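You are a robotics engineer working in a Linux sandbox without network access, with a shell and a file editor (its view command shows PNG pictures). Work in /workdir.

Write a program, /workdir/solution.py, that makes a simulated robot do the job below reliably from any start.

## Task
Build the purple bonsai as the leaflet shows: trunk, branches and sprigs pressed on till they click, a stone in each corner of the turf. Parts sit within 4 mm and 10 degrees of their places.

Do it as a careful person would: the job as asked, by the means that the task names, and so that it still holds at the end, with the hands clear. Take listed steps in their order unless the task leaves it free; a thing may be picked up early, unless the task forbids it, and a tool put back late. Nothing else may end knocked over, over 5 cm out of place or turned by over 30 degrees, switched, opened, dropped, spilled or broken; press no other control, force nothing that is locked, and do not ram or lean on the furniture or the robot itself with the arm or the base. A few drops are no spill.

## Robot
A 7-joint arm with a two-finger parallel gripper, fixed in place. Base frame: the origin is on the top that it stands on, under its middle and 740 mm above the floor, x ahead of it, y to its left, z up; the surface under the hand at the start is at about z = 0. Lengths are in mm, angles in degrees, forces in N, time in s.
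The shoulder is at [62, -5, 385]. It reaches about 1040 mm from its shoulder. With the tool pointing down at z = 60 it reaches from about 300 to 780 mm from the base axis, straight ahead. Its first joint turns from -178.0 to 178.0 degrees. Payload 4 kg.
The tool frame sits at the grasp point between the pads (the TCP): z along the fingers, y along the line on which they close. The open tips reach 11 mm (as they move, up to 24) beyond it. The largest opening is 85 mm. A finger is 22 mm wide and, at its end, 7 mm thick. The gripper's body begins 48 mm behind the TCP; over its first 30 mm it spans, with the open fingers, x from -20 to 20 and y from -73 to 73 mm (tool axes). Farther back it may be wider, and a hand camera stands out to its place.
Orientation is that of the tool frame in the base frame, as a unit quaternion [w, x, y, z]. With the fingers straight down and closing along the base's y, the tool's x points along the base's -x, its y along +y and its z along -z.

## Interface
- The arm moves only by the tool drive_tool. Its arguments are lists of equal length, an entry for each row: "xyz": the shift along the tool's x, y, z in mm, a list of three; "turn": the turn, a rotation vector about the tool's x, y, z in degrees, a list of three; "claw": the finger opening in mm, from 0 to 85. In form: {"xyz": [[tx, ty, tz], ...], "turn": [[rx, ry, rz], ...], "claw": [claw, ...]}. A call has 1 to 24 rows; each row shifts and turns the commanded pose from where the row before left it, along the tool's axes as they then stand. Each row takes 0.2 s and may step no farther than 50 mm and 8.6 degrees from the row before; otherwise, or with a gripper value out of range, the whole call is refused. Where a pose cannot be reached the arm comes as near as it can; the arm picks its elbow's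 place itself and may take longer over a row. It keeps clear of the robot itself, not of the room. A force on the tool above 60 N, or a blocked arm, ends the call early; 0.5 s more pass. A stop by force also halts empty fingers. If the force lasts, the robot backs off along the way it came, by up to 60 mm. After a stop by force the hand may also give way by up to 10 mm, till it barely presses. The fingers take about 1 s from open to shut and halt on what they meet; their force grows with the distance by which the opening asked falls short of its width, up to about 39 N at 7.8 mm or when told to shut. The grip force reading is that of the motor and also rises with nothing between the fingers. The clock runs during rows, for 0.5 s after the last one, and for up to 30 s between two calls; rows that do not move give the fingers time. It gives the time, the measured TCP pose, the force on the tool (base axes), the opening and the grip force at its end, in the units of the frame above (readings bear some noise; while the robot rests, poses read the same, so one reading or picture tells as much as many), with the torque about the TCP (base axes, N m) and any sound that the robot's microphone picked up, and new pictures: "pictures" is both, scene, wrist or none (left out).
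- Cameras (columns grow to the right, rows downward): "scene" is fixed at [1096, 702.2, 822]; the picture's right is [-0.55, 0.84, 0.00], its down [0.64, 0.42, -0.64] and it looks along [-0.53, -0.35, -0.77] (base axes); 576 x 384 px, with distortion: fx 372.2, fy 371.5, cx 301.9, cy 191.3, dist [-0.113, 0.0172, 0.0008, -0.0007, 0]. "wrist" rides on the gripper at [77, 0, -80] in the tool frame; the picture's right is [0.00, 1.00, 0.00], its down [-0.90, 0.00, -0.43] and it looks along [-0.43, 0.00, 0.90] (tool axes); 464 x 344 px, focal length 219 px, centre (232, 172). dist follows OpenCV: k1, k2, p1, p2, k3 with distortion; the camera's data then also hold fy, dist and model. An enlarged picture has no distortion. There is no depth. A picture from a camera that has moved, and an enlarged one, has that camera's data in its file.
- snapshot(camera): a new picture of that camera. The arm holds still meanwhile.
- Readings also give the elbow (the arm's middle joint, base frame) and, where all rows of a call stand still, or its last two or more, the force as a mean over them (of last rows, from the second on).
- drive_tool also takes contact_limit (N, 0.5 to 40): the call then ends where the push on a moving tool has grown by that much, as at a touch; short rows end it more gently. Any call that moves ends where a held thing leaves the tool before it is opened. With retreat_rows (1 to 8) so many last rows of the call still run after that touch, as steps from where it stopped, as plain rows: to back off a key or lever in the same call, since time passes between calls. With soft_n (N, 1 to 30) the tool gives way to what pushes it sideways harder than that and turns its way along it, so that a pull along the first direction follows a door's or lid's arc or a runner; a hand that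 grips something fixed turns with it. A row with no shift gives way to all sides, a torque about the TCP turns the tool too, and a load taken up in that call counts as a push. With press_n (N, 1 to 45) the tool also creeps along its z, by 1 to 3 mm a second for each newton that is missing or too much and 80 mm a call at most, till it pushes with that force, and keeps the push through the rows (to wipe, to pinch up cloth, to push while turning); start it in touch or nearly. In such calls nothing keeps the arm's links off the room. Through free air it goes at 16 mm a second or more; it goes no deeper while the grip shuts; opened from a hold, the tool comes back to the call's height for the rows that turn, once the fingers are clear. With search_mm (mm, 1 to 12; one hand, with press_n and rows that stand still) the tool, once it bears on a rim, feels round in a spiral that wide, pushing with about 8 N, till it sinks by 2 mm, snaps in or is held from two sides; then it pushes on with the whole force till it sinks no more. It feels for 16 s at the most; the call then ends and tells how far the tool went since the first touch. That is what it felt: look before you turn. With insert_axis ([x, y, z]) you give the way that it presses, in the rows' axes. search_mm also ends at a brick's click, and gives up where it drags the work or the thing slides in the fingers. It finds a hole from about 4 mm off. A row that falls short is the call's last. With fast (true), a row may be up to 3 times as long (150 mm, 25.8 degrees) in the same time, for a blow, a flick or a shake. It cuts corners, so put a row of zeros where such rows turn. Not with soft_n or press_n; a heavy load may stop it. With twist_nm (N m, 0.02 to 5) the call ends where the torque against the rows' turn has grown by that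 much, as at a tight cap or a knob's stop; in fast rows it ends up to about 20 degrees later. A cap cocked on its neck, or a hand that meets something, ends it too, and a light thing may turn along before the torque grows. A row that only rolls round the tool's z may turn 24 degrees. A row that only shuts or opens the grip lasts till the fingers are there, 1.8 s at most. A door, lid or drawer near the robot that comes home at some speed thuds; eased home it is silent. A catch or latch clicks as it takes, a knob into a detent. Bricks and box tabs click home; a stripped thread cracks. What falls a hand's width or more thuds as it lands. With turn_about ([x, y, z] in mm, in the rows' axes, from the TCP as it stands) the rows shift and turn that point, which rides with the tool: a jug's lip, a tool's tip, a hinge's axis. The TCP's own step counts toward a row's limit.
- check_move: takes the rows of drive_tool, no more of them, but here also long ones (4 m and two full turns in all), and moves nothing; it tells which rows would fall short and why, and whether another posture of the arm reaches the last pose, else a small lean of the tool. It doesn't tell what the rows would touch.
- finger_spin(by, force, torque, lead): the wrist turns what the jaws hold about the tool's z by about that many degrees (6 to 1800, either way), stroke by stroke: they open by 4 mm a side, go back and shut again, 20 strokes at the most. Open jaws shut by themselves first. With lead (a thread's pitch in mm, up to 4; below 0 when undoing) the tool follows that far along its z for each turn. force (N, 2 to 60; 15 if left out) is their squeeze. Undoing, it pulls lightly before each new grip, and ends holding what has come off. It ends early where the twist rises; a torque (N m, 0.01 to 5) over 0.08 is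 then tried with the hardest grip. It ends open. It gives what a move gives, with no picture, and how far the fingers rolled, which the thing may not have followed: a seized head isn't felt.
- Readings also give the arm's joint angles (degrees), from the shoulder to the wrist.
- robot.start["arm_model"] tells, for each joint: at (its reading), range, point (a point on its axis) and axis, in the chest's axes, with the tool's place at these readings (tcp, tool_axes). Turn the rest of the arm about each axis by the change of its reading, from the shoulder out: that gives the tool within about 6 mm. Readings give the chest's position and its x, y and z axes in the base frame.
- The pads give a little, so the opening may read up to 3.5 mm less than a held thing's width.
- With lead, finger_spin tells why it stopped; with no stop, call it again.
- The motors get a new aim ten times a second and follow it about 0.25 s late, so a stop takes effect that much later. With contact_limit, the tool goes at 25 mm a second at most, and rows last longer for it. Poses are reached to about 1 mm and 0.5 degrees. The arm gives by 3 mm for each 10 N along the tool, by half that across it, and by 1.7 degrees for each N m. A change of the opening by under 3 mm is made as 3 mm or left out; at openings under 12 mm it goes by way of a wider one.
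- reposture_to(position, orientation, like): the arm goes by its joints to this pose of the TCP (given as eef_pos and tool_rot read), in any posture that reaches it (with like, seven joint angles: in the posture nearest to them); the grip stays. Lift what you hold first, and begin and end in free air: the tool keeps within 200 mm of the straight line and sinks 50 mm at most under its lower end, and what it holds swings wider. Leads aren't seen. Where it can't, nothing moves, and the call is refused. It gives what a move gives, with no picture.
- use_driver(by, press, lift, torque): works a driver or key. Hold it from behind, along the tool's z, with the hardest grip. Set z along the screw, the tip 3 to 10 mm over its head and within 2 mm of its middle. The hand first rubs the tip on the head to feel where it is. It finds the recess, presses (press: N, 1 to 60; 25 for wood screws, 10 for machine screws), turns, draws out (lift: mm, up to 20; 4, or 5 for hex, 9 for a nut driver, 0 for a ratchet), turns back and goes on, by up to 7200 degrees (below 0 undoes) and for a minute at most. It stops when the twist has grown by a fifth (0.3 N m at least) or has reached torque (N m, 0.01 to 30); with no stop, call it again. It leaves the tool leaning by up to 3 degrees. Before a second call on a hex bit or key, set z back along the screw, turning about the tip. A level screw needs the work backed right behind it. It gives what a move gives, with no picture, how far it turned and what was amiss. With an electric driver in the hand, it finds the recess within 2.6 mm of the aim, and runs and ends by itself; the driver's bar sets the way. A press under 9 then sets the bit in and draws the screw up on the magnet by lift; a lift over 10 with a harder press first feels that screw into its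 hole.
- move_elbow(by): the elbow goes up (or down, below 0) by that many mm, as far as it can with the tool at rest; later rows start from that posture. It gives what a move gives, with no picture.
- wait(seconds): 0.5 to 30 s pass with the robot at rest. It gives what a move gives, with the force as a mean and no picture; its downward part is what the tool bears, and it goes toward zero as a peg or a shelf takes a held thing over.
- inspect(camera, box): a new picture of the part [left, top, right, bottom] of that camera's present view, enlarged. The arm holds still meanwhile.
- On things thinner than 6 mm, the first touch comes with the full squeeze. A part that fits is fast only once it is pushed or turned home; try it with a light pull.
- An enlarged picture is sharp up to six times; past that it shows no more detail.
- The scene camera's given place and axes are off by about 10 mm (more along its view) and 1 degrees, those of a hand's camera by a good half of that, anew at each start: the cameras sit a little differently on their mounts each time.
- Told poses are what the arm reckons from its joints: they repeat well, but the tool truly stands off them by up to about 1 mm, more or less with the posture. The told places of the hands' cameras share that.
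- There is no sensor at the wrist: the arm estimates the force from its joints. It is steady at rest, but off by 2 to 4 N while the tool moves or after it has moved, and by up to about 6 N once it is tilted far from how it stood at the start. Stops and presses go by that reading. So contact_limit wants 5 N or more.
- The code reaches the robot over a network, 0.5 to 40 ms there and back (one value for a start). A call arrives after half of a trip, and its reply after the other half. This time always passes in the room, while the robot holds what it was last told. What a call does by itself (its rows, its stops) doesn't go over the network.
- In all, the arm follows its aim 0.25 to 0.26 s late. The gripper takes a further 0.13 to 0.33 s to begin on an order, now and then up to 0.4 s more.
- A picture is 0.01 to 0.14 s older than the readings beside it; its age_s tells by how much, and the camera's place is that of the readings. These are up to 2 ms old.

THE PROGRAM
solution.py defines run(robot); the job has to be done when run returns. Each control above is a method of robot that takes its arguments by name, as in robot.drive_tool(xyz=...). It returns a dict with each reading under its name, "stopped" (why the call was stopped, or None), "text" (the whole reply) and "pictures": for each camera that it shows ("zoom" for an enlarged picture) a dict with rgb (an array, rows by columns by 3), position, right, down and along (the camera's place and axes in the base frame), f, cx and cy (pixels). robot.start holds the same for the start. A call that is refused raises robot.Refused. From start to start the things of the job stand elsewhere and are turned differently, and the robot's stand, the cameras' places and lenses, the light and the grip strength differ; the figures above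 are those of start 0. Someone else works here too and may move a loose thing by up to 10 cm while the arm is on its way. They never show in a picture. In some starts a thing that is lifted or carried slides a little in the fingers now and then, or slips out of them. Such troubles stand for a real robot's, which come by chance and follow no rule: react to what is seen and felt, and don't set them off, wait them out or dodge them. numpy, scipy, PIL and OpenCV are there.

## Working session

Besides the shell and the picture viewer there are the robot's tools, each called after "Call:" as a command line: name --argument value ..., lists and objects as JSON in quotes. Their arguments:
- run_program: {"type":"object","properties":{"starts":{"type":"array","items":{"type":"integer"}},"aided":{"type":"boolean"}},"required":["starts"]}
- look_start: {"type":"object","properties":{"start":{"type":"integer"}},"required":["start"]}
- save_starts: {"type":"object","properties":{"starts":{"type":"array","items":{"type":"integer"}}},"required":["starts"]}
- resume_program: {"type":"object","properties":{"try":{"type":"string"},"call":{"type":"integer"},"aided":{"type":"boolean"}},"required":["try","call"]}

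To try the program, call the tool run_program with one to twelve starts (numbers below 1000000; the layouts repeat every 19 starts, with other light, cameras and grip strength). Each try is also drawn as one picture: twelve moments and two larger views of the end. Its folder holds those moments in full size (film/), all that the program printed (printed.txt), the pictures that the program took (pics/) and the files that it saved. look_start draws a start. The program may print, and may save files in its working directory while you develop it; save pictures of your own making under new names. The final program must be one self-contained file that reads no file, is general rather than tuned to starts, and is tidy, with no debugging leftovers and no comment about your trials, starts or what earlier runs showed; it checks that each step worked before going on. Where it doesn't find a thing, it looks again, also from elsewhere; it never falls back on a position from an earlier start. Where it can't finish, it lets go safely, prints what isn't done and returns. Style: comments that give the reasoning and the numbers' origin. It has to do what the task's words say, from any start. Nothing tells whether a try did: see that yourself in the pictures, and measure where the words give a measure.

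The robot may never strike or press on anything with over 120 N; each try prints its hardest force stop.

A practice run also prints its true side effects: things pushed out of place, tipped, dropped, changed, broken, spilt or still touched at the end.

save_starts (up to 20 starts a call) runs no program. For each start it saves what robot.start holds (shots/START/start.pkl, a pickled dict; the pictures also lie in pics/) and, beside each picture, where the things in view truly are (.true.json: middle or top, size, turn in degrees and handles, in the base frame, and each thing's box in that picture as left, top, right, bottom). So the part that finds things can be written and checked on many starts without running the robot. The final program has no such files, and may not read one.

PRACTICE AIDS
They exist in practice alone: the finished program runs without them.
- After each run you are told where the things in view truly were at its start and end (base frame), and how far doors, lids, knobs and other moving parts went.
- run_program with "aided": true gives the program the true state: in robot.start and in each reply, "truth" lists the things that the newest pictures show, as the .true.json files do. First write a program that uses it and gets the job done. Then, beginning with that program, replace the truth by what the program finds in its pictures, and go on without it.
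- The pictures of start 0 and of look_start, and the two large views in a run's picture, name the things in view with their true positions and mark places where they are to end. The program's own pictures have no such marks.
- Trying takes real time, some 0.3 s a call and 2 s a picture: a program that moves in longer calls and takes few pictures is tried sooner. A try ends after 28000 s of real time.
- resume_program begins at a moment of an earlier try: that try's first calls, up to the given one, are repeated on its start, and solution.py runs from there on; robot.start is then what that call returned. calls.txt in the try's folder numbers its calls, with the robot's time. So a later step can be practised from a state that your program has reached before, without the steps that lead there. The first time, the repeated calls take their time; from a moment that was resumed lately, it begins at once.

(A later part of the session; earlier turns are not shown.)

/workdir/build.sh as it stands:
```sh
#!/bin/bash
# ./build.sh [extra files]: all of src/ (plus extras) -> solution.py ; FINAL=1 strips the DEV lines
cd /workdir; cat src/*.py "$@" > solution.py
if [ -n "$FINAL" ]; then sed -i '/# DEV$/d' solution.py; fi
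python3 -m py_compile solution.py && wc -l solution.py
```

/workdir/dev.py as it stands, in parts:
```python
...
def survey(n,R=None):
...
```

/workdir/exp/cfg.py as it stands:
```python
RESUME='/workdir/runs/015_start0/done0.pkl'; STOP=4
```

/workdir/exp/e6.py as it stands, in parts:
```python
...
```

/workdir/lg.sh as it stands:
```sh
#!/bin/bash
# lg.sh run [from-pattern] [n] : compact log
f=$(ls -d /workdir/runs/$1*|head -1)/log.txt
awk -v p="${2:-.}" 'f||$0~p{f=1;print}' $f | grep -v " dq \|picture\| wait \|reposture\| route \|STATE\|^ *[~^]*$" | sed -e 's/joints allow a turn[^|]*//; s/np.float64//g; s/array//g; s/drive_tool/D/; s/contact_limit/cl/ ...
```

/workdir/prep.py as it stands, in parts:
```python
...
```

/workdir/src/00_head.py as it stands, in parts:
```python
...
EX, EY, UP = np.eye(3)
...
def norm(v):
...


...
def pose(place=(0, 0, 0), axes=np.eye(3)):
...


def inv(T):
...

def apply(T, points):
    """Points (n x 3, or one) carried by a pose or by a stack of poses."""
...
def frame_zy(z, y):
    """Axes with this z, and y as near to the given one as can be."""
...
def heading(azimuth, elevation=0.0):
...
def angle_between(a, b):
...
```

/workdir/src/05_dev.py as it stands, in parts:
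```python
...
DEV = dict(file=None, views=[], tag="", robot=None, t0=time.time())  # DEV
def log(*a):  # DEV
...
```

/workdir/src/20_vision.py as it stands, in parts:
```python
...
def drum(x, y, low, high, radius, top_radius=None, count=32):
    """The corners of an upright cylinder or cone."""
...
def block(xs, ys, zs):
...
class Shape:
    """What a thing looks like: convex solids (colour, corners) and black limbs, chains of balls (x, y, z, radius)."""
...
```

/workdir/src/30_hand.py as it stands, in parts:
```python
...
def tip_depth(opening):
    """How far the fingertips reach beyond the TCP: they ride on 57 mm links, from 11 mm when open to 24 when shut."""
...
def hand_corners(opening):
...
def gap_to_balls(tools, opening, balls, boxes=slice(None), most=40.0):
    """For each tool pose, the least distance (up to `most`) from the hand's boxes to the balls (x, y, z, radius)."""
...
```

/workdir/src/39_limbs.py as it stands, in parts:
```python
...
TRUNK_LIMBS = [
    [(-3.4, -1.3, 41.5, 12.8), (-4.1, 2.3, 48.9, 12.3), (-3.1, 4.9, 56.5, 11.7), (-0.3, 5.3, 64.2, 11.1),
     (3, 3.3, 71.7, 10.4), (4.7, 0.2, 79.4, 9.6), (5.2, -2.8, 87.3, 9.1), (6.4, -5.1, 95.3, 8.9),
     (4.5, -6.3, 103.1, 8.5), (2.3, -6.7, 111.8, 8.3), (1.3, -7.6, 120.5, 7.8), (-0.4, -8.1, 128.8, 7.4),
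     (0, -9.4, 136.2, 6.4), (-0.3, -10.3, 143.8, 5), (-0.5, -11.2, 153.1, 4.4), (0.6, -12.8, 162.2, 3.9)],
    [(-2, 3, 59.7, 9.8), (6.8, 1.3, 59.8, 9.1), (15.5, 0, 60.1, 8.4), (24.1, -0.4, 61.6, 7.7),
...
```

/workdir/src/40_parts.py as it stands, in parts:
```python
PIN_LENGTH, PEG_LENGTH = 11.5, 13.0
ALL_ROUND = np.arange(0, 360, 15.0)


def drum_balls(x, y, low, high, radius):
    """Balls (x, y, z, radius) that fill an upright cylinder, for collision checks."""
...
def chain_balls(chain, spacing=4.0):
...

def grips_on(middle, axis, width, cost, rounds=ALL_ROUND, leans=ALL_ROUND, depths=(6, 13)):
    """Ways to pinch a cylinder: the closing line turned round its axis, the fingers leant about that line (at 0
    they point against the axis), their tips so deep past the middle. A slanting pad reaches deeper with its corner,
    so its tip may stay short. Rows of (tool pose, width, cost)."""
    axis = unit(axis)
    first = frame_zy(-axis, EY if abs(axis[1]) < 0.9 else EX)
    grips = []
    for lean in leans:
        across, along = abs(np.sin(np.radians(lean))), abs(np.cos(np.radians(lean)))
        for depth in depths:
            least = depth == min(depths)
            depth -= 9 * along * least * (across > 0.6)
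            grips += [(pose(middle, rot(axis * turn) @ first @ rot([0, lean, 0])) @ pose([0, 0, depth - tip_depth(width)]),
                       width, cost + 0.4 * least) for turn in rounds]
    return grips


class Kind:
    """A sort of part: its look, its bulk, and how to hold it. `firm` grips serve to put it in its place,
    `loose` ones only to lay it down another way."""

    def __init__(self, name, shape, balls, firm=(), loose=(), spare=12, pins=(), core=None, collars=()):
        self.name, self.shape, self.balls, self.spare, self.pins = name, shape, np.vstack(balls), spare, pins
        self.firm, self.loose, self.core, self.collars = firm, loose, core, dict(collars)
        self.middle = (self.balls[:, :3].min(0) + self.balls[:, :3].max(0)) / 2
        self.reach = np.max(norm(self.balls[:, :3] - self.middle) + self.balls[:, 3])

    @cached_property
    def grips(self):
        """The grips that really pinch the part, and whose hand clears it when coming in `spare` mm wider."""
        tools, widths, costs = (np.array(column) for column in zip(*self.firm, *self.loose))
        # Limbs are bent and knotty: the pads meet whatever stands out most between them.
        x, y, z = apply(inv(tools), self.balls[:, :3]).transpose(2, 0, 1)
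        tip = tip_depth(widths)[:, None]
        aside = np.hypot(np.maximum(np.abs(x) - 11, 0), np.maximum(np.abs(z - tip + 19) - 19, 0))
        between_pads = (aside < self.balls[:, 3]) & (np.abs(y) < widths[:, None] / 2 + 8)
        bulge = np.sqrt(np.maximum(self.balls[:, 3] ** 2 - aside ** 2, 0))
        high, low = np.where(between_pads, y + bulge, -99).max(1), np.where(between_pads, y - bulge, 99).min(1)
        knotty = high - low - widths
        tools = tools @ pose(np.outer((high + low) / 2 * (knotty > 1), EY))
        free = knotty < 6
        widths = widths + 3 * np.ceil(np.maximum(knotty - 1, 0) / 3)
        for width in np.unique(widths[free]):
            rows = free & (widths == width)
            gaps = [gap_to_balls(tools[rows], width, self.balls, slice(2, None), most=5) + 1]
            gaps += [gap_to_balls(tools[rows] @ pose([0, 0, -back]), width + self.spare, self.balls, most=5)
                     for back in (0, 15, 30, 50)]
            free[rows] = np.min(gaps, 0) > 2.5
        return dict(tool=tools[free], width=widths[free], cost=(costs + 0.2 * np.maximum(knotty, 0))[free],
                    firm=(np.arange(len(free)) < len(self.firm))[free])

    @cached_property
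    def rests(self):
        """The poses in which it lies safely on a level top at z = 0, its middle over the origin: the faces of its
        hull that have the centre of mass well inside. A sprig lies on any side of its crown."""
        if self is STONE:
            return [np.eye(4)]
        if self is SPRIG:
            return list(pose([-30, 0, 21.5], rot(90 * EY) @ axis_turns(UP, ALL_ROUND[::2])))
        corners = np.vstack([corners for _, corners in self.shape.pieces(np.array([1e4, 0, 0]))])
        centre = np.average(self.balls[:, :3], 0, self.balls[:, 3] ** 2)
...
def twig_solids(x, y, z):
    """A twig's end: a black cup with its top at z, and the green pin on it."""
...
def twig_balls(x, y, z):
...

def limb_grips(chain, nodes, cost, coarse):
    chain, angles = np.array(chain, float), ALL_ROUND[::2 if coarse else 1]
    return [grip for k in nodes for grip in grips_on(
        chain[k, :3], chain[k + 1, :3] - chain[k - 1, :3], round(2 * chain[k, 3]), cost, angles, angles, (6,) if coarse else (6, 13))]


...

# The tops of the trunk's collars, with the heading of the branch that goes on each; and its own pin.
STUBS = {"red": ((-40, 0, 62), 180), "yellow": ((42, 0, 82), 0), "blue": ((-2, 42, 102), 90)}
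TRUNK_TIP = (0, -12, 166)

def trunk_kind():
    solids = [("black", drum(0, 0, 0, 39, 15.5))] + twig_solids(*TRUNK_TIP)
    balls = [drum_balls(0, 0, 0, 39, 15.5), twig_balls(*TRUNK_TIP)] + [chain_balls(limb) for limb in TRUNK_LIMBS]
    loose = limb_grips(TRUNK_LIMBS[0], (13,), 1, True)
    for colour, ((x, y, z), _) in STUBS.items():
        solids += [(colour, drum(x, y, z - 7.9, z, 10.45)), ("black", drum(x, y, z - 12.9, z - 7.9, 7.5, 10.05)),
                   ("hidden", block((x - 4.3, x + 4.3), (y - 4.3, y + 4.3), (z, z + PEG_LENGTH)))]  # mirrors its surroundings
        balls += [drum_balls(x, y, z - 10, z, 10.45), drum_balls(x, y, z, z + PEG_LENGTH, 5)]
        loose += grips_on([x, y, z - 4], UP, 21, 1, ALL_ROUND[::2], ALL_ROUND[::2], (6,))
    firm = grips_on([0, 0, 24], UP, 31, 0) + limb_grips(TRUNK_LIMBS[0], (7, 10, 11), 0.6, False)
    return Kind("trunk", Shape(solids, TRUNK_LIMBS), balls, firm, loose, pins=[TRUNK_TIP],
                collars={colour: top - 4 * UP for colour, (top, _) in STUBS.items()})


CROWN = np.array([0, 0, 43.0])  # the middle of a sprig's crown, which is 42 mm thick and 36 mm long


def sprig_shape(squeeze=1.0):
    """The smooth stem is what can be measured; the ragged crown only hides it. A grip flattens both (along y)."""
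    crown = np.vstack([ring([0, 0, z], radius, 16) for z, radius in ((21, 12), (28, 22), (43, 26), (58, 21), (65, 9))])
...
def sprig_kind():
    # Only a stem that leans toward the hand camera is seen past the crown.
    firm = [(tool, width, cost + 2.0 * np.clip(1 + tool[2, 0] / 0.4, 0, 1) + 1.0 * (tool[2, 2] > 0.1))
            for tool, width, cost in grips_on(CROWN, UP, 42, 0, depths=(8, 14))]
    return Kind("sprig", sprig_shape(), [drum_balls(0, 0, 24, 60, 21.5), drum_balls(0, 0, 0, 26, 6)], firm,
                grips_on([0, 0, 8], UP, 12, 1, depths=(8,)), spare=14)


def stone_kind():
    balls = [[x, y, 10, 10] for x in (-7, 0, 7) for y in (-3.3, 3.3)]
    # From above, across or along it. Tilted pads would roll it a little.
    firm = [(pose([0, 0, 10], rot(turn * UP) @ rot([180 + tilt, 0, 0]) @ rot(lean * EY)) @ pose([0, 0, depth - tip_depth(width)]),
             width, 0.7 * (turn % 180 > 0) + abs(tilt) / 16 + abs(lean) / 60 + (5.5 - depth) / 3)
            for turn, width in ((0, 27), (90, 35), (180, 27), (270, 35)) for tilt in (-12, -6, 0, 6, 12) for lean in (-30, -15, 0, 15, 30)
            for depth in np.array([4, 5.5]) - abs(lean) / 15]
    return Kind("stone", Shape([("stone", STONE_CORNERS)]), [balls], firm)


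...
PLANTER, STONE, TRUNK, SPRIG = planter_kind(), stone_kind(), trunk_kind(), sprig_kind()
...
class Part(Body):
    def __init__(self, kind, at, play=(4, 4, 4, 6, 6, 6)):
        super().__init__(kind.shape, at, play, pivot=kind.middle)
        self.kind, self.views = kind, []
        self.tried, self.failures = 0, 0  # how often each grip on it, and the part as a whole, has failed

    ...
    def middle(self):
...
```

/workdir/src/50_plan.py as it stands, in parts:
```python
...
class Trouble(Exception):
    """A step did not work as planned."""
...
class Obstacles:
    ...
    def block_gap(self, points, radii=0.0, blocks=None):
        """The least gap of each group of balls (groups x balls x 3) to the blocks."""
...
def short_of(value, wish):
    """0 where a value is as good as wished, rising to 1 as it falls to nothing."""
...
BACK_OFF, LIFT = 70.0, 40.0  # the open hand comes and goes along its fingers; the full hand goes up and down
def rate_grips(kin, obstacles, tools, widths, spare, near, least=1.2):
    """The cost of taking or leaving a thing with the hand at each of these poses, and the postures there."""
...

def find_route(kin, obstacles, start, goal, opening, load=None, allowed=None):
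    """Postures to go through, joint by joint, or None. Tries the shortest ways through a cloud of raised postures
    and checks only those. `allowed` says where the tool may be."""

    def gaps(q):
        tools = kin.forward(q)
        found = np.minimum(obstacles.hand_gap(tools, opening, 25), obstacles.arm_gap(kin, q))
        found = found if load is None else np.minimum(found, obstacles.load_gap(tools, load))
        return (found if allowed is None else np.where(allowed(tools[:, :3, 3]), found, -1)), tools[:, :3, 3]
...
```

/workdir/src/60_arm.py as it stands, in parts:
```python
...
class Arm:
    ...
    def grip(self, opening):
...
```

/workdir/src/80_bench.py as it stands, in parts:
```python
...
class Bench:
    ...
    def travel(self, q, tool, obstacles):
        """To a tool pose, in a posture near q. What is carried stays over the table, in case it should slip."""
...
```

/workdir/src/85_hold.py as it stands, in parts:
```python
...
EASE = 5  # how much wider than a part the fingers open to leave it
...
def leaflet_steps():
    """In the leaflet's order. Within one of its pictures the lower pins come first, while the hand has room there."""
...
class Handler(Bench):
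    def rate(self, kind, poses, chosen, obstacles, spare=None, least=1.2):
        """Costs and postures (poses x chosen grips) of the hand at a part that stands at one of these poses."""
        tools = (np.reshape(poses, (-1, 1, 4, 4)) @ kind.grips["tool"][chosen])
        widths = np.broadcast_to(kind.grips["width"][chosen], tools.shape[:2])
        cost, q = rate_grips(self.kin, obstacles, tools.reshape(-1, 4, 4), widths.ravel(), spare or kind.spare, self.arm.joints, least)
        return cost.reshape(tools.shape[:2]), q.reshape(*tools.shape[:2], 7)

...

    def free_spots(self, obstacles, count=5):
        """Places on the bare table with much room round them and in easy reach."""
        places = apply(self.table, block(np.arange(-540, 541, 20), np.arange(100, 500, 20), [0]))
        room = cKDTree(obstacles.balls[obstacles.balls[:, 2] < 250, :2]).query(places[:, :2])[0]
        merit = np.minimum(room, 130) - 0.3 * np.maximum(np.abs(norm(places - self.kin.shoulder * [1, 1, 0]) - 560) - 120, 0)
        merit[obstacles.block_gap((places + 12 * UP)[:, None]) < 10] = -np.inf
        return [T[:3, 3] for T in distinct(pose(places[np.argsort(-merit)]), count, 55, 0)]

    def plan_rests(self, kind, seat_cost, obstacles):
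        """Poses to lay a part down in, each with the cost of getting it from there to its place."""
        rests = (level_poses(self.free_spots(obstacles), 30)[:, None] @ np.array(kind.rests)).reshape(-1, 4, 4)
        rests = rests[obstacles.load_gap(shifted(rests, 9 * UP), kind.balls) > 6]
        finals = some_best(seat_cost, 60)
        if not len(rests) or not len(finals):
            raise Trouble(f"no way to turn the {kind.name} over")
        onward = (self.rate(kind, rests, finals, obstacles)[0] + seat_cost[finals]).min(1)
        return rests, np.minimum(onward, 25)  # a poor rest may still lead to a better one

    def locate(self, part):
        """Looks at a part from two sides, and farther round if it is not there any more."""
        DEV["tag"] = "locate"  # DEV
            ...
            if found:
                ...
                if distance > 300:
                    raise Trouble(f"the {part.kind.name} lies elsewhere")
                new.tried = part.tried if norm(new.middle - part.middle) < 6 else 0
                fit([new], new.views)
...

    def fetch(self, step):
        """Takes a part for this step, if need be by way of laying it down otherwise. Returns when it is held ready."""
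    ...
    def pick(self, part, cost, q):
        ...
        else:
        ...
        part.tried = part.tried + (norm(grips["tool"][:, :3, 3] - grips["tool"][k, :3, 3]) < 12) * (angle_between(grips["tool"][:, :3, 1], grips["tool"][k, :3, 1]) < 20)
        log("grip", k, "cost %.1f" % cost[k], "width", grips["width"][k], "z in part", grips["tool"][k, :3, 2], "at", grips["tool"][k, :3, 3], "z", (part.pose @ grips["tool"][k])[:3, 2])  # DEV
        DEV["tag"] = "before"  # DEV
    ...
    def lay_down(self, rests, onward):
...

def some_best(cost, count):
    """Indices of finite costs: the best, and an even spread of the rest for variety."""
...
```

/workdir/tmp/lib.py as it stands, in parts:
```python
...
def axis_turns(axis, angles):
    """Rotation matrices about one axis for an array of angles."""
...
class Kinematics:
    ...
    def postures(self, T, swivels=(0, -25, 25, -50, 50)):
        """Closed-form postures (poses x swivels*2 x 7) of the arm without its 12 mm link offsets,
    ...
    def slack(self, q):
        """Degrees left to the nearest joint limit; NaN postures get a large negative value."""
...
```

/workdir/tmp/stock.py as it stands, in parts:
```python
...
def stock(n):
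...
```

```bash
cd /workdir && python3 - <<'E'
p='src/40_parts.py'; s=open(p).read()
old=s[s.index('class Kind:'):s.index('    @cached_property\n    def rests')]
new='''class Kind:
    """A sort of part: its look, its bulk, and how to hold it. The `firm` grips serve to put it in its place.
    The `holds` (x, y, z, radius) are where it can be pinched anyhow, to lay it down another way."""

    def __init__(self, name, shape, balls, firm=(), holds=(), spare=12, pins=(), core=None, collars=()):
        self.name, self.shape, self.balls, self.spare, self.pins = name, shape, np.vstack(balls), spare, pins
        self.firm, self.holds, self.core, self.collars = firm, np.array(holds, float), core, dict(collars)
        self.middle = (self.balls[:, :3].min(0) + self.balls[:, :3].max(0)) / 2
        self.reach = np.max(norm(self.balls[:, :3] - self.middle) + self.balls[:, 3])

    @cached_property
    def grips(self):
        return self.pinches(*(np.array(column) for column in zip(*self.firm)))

    def pinches(self, tools, widths, costs):
        """Those grips that really pinch the part, and whose hand clears it when coming in `spare` mm wider."""
        # Limbs are bent and knotty: the pads meet whatever stands out most between them.
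        x, y, z = apply(inv(tools), self.balls[:, :3]).transpose(2, 0, 1)
        tip = tip_depth(widths)[:, None]
        aside = np.hypot(np.maximum(np.abs(x) - 11, 0), np.maximum(np.abs(z - tip + 19) - 19, 0))
        between_pads = (aside < self.balls[:, 3]) & (np.abs(y) < widths[:, None] / 2 + 8)
        bulge = np.sqrt(np.maximum(self.balls[:, 3] ** 2 - aside ** 2, 0))
        high, low = np.where(between_pads, y + bulge, -99).max(1), np.where(between_pads, y - bulge, 99).min(1)
        knotty = high - low - widths
        tools = tools @ pose(np.outer((high + low) / 2 * (knotty > 1), EY))
        free = knotty < (9 if self is STONE else 6)
        widths = widths + 3 * np.ceil(np.maximum(knotty - 1, 0) / 3)
        for width in np.unique(widths[free]):
            rows = free & (widths == width)
            gaps = [gap_to_balls(tools[rows], width, self.balls, slice(2, None), most=5) + 1]
            gaps += [gap_to_balls(tools[rows] @ pose([0, 0, -back]), width + self.spare, self.balls, most=5)
                     for back in (0, 15, 30, 50)]
            free[rows] = np.min(gaps, 0) > 2.5
        return dict(tool=tools[free], width=widths[free], cost=(costs + 0.2 * np.maximum(knotty, 0))[free])

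'''
s=s.replace(old,new)
old=s[s.index('def limb_grips('):s.index('# The tops of the trunk')]
new='''def limb_holds(limbs):
    return [(*ball[:3], round(ball[3])) for limb in limbs for ball in chain_balls(limb, 9)[1:] if ball[3] > 3]


def branch_kind(name, colour, limbs, pins):
    """Held by its socket, a branch takes the press straight along the peg."""
    solids = [(colour, drum(0, 0, 0, 10.2, 10.37)), ("black", drum(0, 0, 10.2, 25, 10.15))]
    balls = [drum_balls(0, 0, 0, 25, 10.3)] + [chain_balls(limb) for limb in limbs] + [twig_balls(*pin) for pin in pins]
    holds = limb_holds(limbs) + [(0, 0, z, 10.5) for z in (6, 10, 14, 18)] + [(x, y, z - 3, 5.5) for x, y, z in pins]
    return Kind(name, Shape(solids + [s for pin in pins for s in twig_solids(*pin)], limbs), balls,
                grips_on([0, 0, 15], UP, 21, 0), holds, pins=pins, collars={colour: (0, 0, 5)})


'''
s=s.replace(old,new)
old=s[s.index('def trunk_kind('):s.index('CROWN = np')]
new='''def trunk_kind():
    """It is held by its upper stem, as the planter's rim leaves no room at its foot. Held by a collar, it can only
    be set on its peg: a push so far off the axis would jam it."""
    solids = [("black", drum(0, 0, 0, 39, 15.5))] + twig_solids(*TRUNK_TIP)
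    balls = [drum_balls(0, 0, 0, 39, 15.5), twig_balls(*TRUNK_TIP)] + [chain_balls(limb) for limb in TRUNK_LIMBS]
    holds = limb_holds(TRUNK_LIMBS) + [(0, 0, z, 15.5) for z in (8, 16, 24, 32)] + [(*(TRUNK_TIP - 3 * UP), 5.5)]
    stem = np.array(TRUNK_LIMBS[0])
    firm = [grip for k in (7, 10, 11) for grip in grips_on(stem[k, :3], stem[k + 1, :3] - stem[k - 1, :3], round(2 * stem[k, 3]), 0, leans=TOP_HALF)]
    for colour, ((x, y, z), _) in STUBS.items():
        solids += [(colour, drum(x, y, z - 7.9, z, 10.45)), ("black", drum(x, y, z - 12.9, z - 7.9, 7.5, 10.05)),
                   ("hidden", block((x - 4.3, x + 4.3), (y - 4.3, y + 4.3), (z, z + PEG_LENGTH)))]  # mirrors its surroundings
        balls += [drum_balls(x, y, z - 10, z, 10.45), drum_balls(x, y, z, z + PEG_LENGTH, 5)]
        holds += 2 * [(x, y, z - 4, 10.5)] + [(x, y, z + 6, 4.5)]
        firm += grips_on([x, y, z - 4], UP, 21, 2.5, leans=TOP_HALF, depths=(7, 12))
    return Kind("trunk", Shape(solids, TRUNK_LIMBS), balls, firm, holds, pins=[TRUNK_TIP],
                collars={colour: top - 4 * UP for colour, (top, _) in STUBS.items()})


'''
s=s.replace(old,new)
s=s.replace("ALL_ROUND = np.arange(0, 360, 15.0)\n","ALL_ROUND, TOP_HALF = np.arange(0, 360, 15.0), np.arange(-105, 106, 15.0)\n")
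s=s.replace("rounds=ALL_ROUND, leans=ALL_ROUND, depths=(6, 13)):","leans=TOP_HALF, depths=(6, 13)):").replace("for turn in rounds]","for turn in ALL_ROUND]").replace(", leans=TOP_HALF)]",")]").replace("2.5, leans=TOP_HALF, depths","2.5, depths")
s=s.replace("def grips_on(middle, axis, width, cost, leans=TOP_HALF, depths=(6, 13)):","def grips_on(middle, axis, width, cost, depths=(6, 13)):").replace("    for lean in leans:\n","    for lean in np.arange(-120, 121, 15.0):  # no hand gets at a part's place from below\n").replace("ALL_ROUND, TOP_HALF = np.arange(0, 360, 15.0), np.arange(-105, 106, 15.0)\n","ALL_ROUND = np.arange(0, 360, 15.0)\n")
s=s.replace('''                grips_on([0, 0, 8], UP, 12, 1, depths=(8,)), spare=14)''','''                [(*CROWN, 21), (*CROWN, 21), (0, 0, 8, 6)], spare=14)''')
s=s.replace('''[balls], firm)''','''[balls], firm, [(0, 0, 10, 13.5)])''')
open(p,'w').write(s)

p='src/50_plan.py'; s=open(p).read()
s=s.replace('''def find_route(''','''def loose_grips(kin, obstacles, part, count=1500):
    """Random pinches on a part's holds, among those that the arm can reach and that keep the hand off the table."""
    random, kind, many = np.random.default_rng(part.failures), part.kind, 20 * count
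    holds = kind.holds[random.integers(len(kind.holds), size=many)]
    widths = 2 * holds[:, 3]
    fingers = -heading(random.uniform(0, 360, many), np.degrees(np.arcsin(random.uniform(0.15, 1, many))))
    axes = frame_zy(fingers, np.cross(UP, fingers) + 1e-6) @ axis_turns(UP, random.normal(0, 25, many) + random.choice((0, 180), many))
    upright = fingers[:, 2] < -0.9
    axes[upright] = axes[upright] @ axis_turns(UP, random.uniform(0, 360, upright.sum()))
    depth = random.uniform(3.5, 10, many)  # of the pad past the hold's middle
    tools = pose(apply(part.pose, holds[:, :3]), axes) @ pose(np.column_stack([random.uniform(-5, 5, many), 0 * depth, depth - tip_depth(widths)]))
    rows = np.nonzero((kin.slack(kin.postures(tools, (0, -40, 40))) > 3).any(1))[0][:4 * count]
    for width in np.unique(widths):
        some = rows[widths[rows] == width]
        rows = np.setdiff1d(rows, some[obstacles.block_gap(apply(tools[some], hand_corners(width + kind.spare))) < 1])
    rows = rows[:count]
    weight_arm = norm(holds[rows, :3] - kind.middle) / 60  # far from its middle a part hangs askew
    return kind.pinches(inv(part.pose) @ tools[rows], widths[rows], 1.5 + weight_arm + short_of(depth[rows], 7))


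def find_route(''')
open(p,'w').write(s)

p='src/85_hold.py'; s=open(p).read()
old=s[s.index('    def rate(self'):s.index('    def free_spots')]
new='''    def rate(self, poses, grips, obstacles, spare, least=1.2):
        """Costs and postures (poses x grips) of the hand at a part that stands at one of these poses."""
        tools = np.reshape(poses, (-1, 1, 4, 4)) @ grips["tool"]
        widths = np.broadcast_to(grips["width"], tools.shape[:2])
        cost, q = rate_grips(self.kin, obstacles, tools.reshape(-1, 4, 4), widths.ravel(), spare, self.arm.joints, least)
        return cost.reshape(tools.shape[:2]), q.reshape(*tools.shape[:2], 7)

    def seat_costs(self, step, without):
        """For each firm grip, the cost of putting the part in its place with it."""
        grips, stone = step.kind.grips, step.kind is STONE
        seats = self.planter.pose @ step.seat @ (step.turns if stone else np.eye(4))
        cost = self.rate(seats, grips, self.obstacles(without), EASE, 0 if stone else 1.2)[0].min(0)
        if step.kind is SPRIG:  # grips that differ only by a turn about the stem serve alike
            family = np.unique(grips["tool"][:, 2].round(2) + 0.0, axis=0, return_inverse=True)[1].ravel()
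            cost = np.array([cost[family == k].min() for k in range(family.max() + 1)])[family]
        return cost + grips["cost"]

    def pick_costs(self, part, grips):
        """Grips like those that have failed on the part cost more."""
        cost, q = self.rate(part.pose, grips, self.obstacles(part), part.kind.spare)
        for tool in part.tried:
            cost[0] += 4 * (norm(grips["tool"][:, :3, 3] - tool[:3, 3]) < 12) * (angle_between(grips["tool"][:, :3, 1], tool[:3, 1]) < 20)
        return cost[0], q[0]

'''
s=s.replace(old,new)
s=s.replace("onward = (self.rate(kind, rests, finals, obstacles)[0] + seat_cost[finals]).min(1)","onward = (self.rate(rests, subset(kind.grips, finals), obstacles, kind.spare)[0] + seat_cost[finals]).min(1)")
s=s.replace("part.tried if norm(new.middle - part.middle) < 6 else 0","part.tried if norm(new.middle - part.middle) < 6 else []")
old=s[s.index('    def fetch(self'):s.index('        log("grip", k')]
new='''    def plan_detour(self, part, seat_cost):
        """The ways to take a part and lay it down so that it can be taken better: grips, costs, postures,
        and the rests with their onward costs."""
        obstacles = self.obstacles(part)
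        rests, onward = self.plan_rests(part.kind, seat_cost, obstacles)
        loose = loose_grips(self.kin, obstacles, part)
        grips = {key: np.concatenate([part.kind.grips[key], loose[key]]) for key in loose}
        cost, q = self.pick_costs(part, grips)
        picks, best = some_best(cost + grips["cost"], 80), some_best(onward, 80)
        grips, cost, q = subset(grips, picks), cost[picks], q[picks]
        if len(picks):
            cost += grips["cost"] + (self.rate(rests[best], grips, obstacles, EASE)[0] + onward[best, None]).min(0)
        return grips, cost, q, rests, onward

    def fetch(self, step):
        """Takes a part for this step, if need be by way of laying it down otherwise. Returns when it is held ready."""
        kind = step.kind
        for _ in range(4):
            if not any(part.kind is kind for part in self.loose):
                self.survey()
            parts = [part for part in self.loose if part.kind is kind]
            if not parts:
                raise Trouble(f"no {kind.name} is to be found")
            seat_cost = self.seat_costs(step, parts[0] if len(parts) == 1 else None)
            costs = [self.pick_costs(part, kind.grips)[0] for part in parts]
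            ranks = [min((cost + seat_cost).min(), cost.min() + 20, 60) + 4 * part.failures for cost, part in zip(costs, parts)]
            log("ranks", np.array(ranks))  # DEV
            self.target = parts[np.argmin(ranks)]
            part = self.target = self.locate(self.target)
            cost, q = self.pick_costs(part, kind.grips)
            log("pick", np.isfinite(cost).sum(), "seat", np.isfinite(seat_cost).sum(), "both", np.isfinite(cost + seat_cost).sum(), "best %.1f" % (cost + seat_cost).min())  # DEV
            direct = cost + seat_cost
            if direct.min() > 9:
                grips, detour, detour_q, rests, onward = self.plan_detour(part, seat_cost)
                log("detour %.1f" % detour.min(initial=99), len(detour), len(rests))  # DEV
                if detour.min(initial=np.inf) + 3 < direct.min():
                    self.pick(part, grips, detour, detour_q)
                    self.lay_down(rests, onward)
                    continue
            return self.pick(part, kind.grips, direct, q)
        raise Trouble(f"the {kind.name} does not come to lie in a useful way")

    def pick(self, part, grips, cost, q):
        arm, kind = self.arm, part.kind
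        for k in np.argsort(cost)[:8]:
            if np.isfinite(cost[k]):
                arm.grip(grips["width"][k] + kind.spare)
                if self.travel(q[k], part.pose @ grips["tool"][k] @ pose([0, 0, -BACK_OFF]), self.obstacles()):
                    break
        else:
            raise Trouble(f"the {kind.name} is out of reach")
        part.tried = part.tried + [grips["tool"][k]]
'''
s=s.replace(old,new)
s=s.replace('''def some_best(''','''def subset(grips, rows):
    return {key: column[rows] for key, column in grips.items()}


def some_best(''')
open(p,'w').write(s)
p='src/40_parts.py'; s=open(p).read()
s=s.replace("self.tried, self.failures = 0, 0  # how often each grip on it, and the part as a whole, has failed","self.tried, self.failures = [], 0  # the grips that have failed on it, and how often it has as a whole")
open(p,'w').write(s)
E
cat > tmp/t16.py <<'E'
# planning dry run on stored survey data
import sys; sys.path.insert(0,'/workdir/tmp')
from stock import *
for n in [int(a) for a in sys.argv[1:]]:
    job=stock(n); out=[]
    for step in leaflet_steps():
        t0=time.time(); parts=[p for p in job.loose if p.kind is step.kind]
        if not parts: out.append('MISSING'); job.built.append(step); continue
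        sc=job.seat_costs(step,parts[0] if len(parts)==1 else None); cs=[job.pick_costs(p,p.kind.grips)[0] for p in parts]
        k=np.argmin([min((c+sc).min(),c.min()+20,60) for c in cs]); c=cs[k]; txt='%s%.0f'%(step.kind.name[:2],(c+sc).min())
        if (c+sc).min()>9:
            g,tot,q,rests,on=job.plan_detour(parts[k],sc)
            txt='%s[%d:R%.0f]'%(step.kind.name[:2],len(tot),tot.min(initial=np.inf))
            if not len(tot): txt+=str(parts[k].middle.round().astype(int).tolist())
        out.append(txt+('(%.0fs)'%(time.time()-t0) if time.time()-t0>4 else '')); job.loose.remove(parts[k]); job.built.append(step)
    print(n,' '.join(out))
E
python3 tmp/t16.py 0 3 6 9 & python3 tmp/t16.py 10 12 16 18; wait
```

```text
10 st6 st6 st7 st7 tr[83:R29] lo[117:R5] sh[88:R5] fo[76:R6] sp2 sp2 sp2 sp3 sp3 sp4 sp[106:R6] sp7 sp[17:R7] sp[3:R33]
12 st6 st6 st7 st9 tr[3:R31] lo[108:R5] sh[16:R7] fo[94:R6] sp2 sp2 sp2 sp2 sp2 sp3 sp[84:R6] sp3 sp3 sp[81:R4]
16 st7 st7 st7 st[50:R9] tr4 lo[86:R6] sh[33:R8] fo2 sp2 sp2 sp2 sp2 sp2 sp3 sp[86:R7] sp4 sp[27:R7] sp[33:R8]
18 st7 st7 st7 st8 tr[82:R29] lo[82:R6] sh[104:R6] fo[80:R6] sp2 sp3 sp3 sp4 sp4 sp6 sp6 sp[94:R6] sp[42:R7] sp[92:R6]
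0 st6 st6 st6 st6 tr4 lo[91:R6] sh2 fo[105:R4] sp1 sp2 sp2 sp2 sp3 sp4 sp[104:R28] sp4 sp[96:R7] sp[20:R7]
3 st6 st6 st6 st[42:R11] tr[10:Rinf] lo[71:R6] sh[108:R4] fo[33:R6] sp2 sp2 sp2 sp2 sp3 sp3 sp3 sp3 sp3 sp5
6 st6 st6 st6 st7 tr6 lo[98:R5] sh[82:R6] fo[90:R4] sp2 sp2 sp2 sp2 sp2 sp3 sp[86:R5] sp4 sp[87:R5] sp[9:R7]
9 st6 st6 st6 st7 tr[28:R30] lo[92:R6] sh[85:R6] fo[87:R3] sp2 sp2 sp2 sp2 sp3 sp7 sp[99:R5] sp[87:R6] sp[74:R6] sp[3:R8]
```

```bash
cd /workdir && ./prep.py 017 done2 8
```

```text
2018 solution.py
017_start0 call 146 t 238.7 [['146', '238.8', 's', 'inspect'], ['147', '242.7', 's', 'reposture_to']]
```

Call:
resume_program --try "017_start0" --call 146 --aided true

```text
start 0: the program ran to its end; ended at 265 s after 16 calls; force stops 0; side effects: tree stone3 is still touched; picture: runs/018_start0/film.png
truly, at the start (base frame, mm): tree planter middle [520.0, 240.0, 41.0], turned 180.0 degrees; marble stone middle [475.0, 112.0, 10.0], turned 51.0 degrees; marble stone middle [510.0, 390.0, 10.0], turned -35.0 degrees; marble stone middle [563.0, 132.0, 10.0], turned 49.0 degrees; marble stone middle [377.0, 359.0, 10.0], turned -33.0 degrees; wrapped trunk middle [884.0, 372.0, 45.0], turned -109.0 degrees; long branch middle [885.0, 226.0, 50.0], turned -174.0 degrees; short branch middle [598.0, 395.0, 26.0], turned -100.0 degrees; forked branch middle [732.0, 135.0, 23.0], turned 127.0 degrees; round sprig middle [43.0, 350.0, 21.0], turned 30.0 degrees; round sprig middle [343.0, 189.0, 21.0], turned 171.0 degrees; round sprig middle [76.0, 444.0, 21.0], turned -176.0 degrees; round sprig middle [358.0, 291.0, 21.0], turned -80.0 degrees; round sprig middle [220.0, 317.0, 44.0], turned 180.0 degrees; round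 sprig middle [379.0, 436.0, 21.0], turned -139.0 degrees; round sprig middle [263.0, 455.0, 21.0], turned 144.0 degrees
truly, at the end (base frame, mm): tree planter middle [520.0, 240.0, 41.0], turned 180.0 degrees; marble stone middle [592.0, 208.0, 66.0], turned 177.0 degrees; marble stone middle [444.0, 272.0, 66.0], turned 178.0 degrees; marble stone middle [562.0, 132.0, 10.0], turned 67.0 degrees; marble stone middle [593.0, 273.0, 66.0], turned -180.0 degrees; wrapped trunk middle [884.0, 372.0, 45.0], turned -109.0 degrees; long branch middle [885.0, 226.0, 50.0], turned -174.0 degrees; short branch middle [598.0, 395.0, 26.0], turned -100.0 degrees; forked branch middle [732.0, 135.0, 23.0], turned 127.0 degrees; round sprig middle [43.0, 350.0, 21.0], turned 30.0 degrees; round sprig middle [343.0, 189.0, 21.0], turned 171.0 degrees; round sprig middle [76.0, 444.0, 21.0], turned -176.0 degrees; round sprig middle [358.0, 291.0, 21.0], turned -80.0 degrees; round sprig middle [220.0, 317.0, 44.0], turned 180.0 degrees; round sprig middle [379.0, 436.0, 21.0], turned -139.0 degrees; round sprig middle [263.0, 455.0, 21.0], turned 144.0 degrees
trouble at 3 Trouble('the stone is not in the fingers')
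```

```bash
cd /workdir && ls && wc -l src/*.py exp/*.py && ./lg.sh 018 | tail -50
```

```text
__pycache__
build.sh
dev.py
exp
lg.sh
mont.py
pics
prep.py
runs
shots
solution.py
src
start0
tmp
   100 src/00_head.py
    23 src/05_dev.py
    93 src/10_kin.py
   334 src/20_vision.py
    68 src/30_hand.py
    52 src/39_limbs.py
   231 src/40_parts.py
   186 src/50_plan.py
   118 src/60_arm.py
   104 src/70_find.py
   207 src/72_find_parts.py
   178 src/80_bench.py
   219 src/85_hold.py
    62 src/90_job.py
     1 exp/cfg.py
    13 exp/e1.py
    34 exp/e2.py
    17 exp/e3.py
    24 exp/e4.py
    32 exp/e5.py
    17 exp/e6.py
    13 exp/e7.py
    25 exp/state.py
    54 exp/util.py
  2205 total
 54 ===== stone 4
 54 ranks [21.5]
 59 stock [('stone', 561, 133, 10, 0)] 15
 59 pick 0 seat 14 both 0 best inf
 60 detour 10.6 26 60
 60 D {} -> t252 [618.1, 80.0, 146.9] F[0.9, 0.9, -2.4] w45.5 
 63 grip 0 cost 10.6 width 33.0 z in part [ 0.1 0.1 -1. ] at [-3.3 -2.3 29.6] z [ 0. 0.1 -1. ]
 64 sharpened ((0.42283925226195984), (0.26408752814761965)) match 0.90 [561.9 133.1 -0. ] [ 0.7 0.7 -0. ] [-0. 0. 1.]
 64 truth [([592.0, 208.0, 66.0], 177.0, 0), ([444.0, 272.0, 66.0], 178.0, 0), ([563.0, 132.0, 10.0], 49.0, 0), ([593.0, 273.0, 66.0], -180.0, 0)] 
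 64 D {} -> t260 [561.0, 125.6, 67.0] F[1.2, 0.6, 0.4] w45.5 
 65 D {'cl': 7} -> t263 [561.2, 129.4, 28.7] F[-0.1, -0.3, 0.3] w45.5 
 66 D {} -> t264 [561.7, 129.5, 30.6] F[0.1, 0.8, 2.8] w25.2 
 67 Traceback (most recent call last):
 File "solution.py", line 2014, in run
 job.fetch(step); dump(job, "held%d" % k)
 File "solution.py", line 1819, in fetch
 self.pick(part, grips, detour, detour_q)
 File "solution.py", line 1854, in pick
 self.check_hold()
 File "solution.py", line 1863, in check_hold
 raise Trouble(f"the {self.held.kind.name} is not in the fingers")
<run_path>.Trouble: the stone is not in the fingers
```

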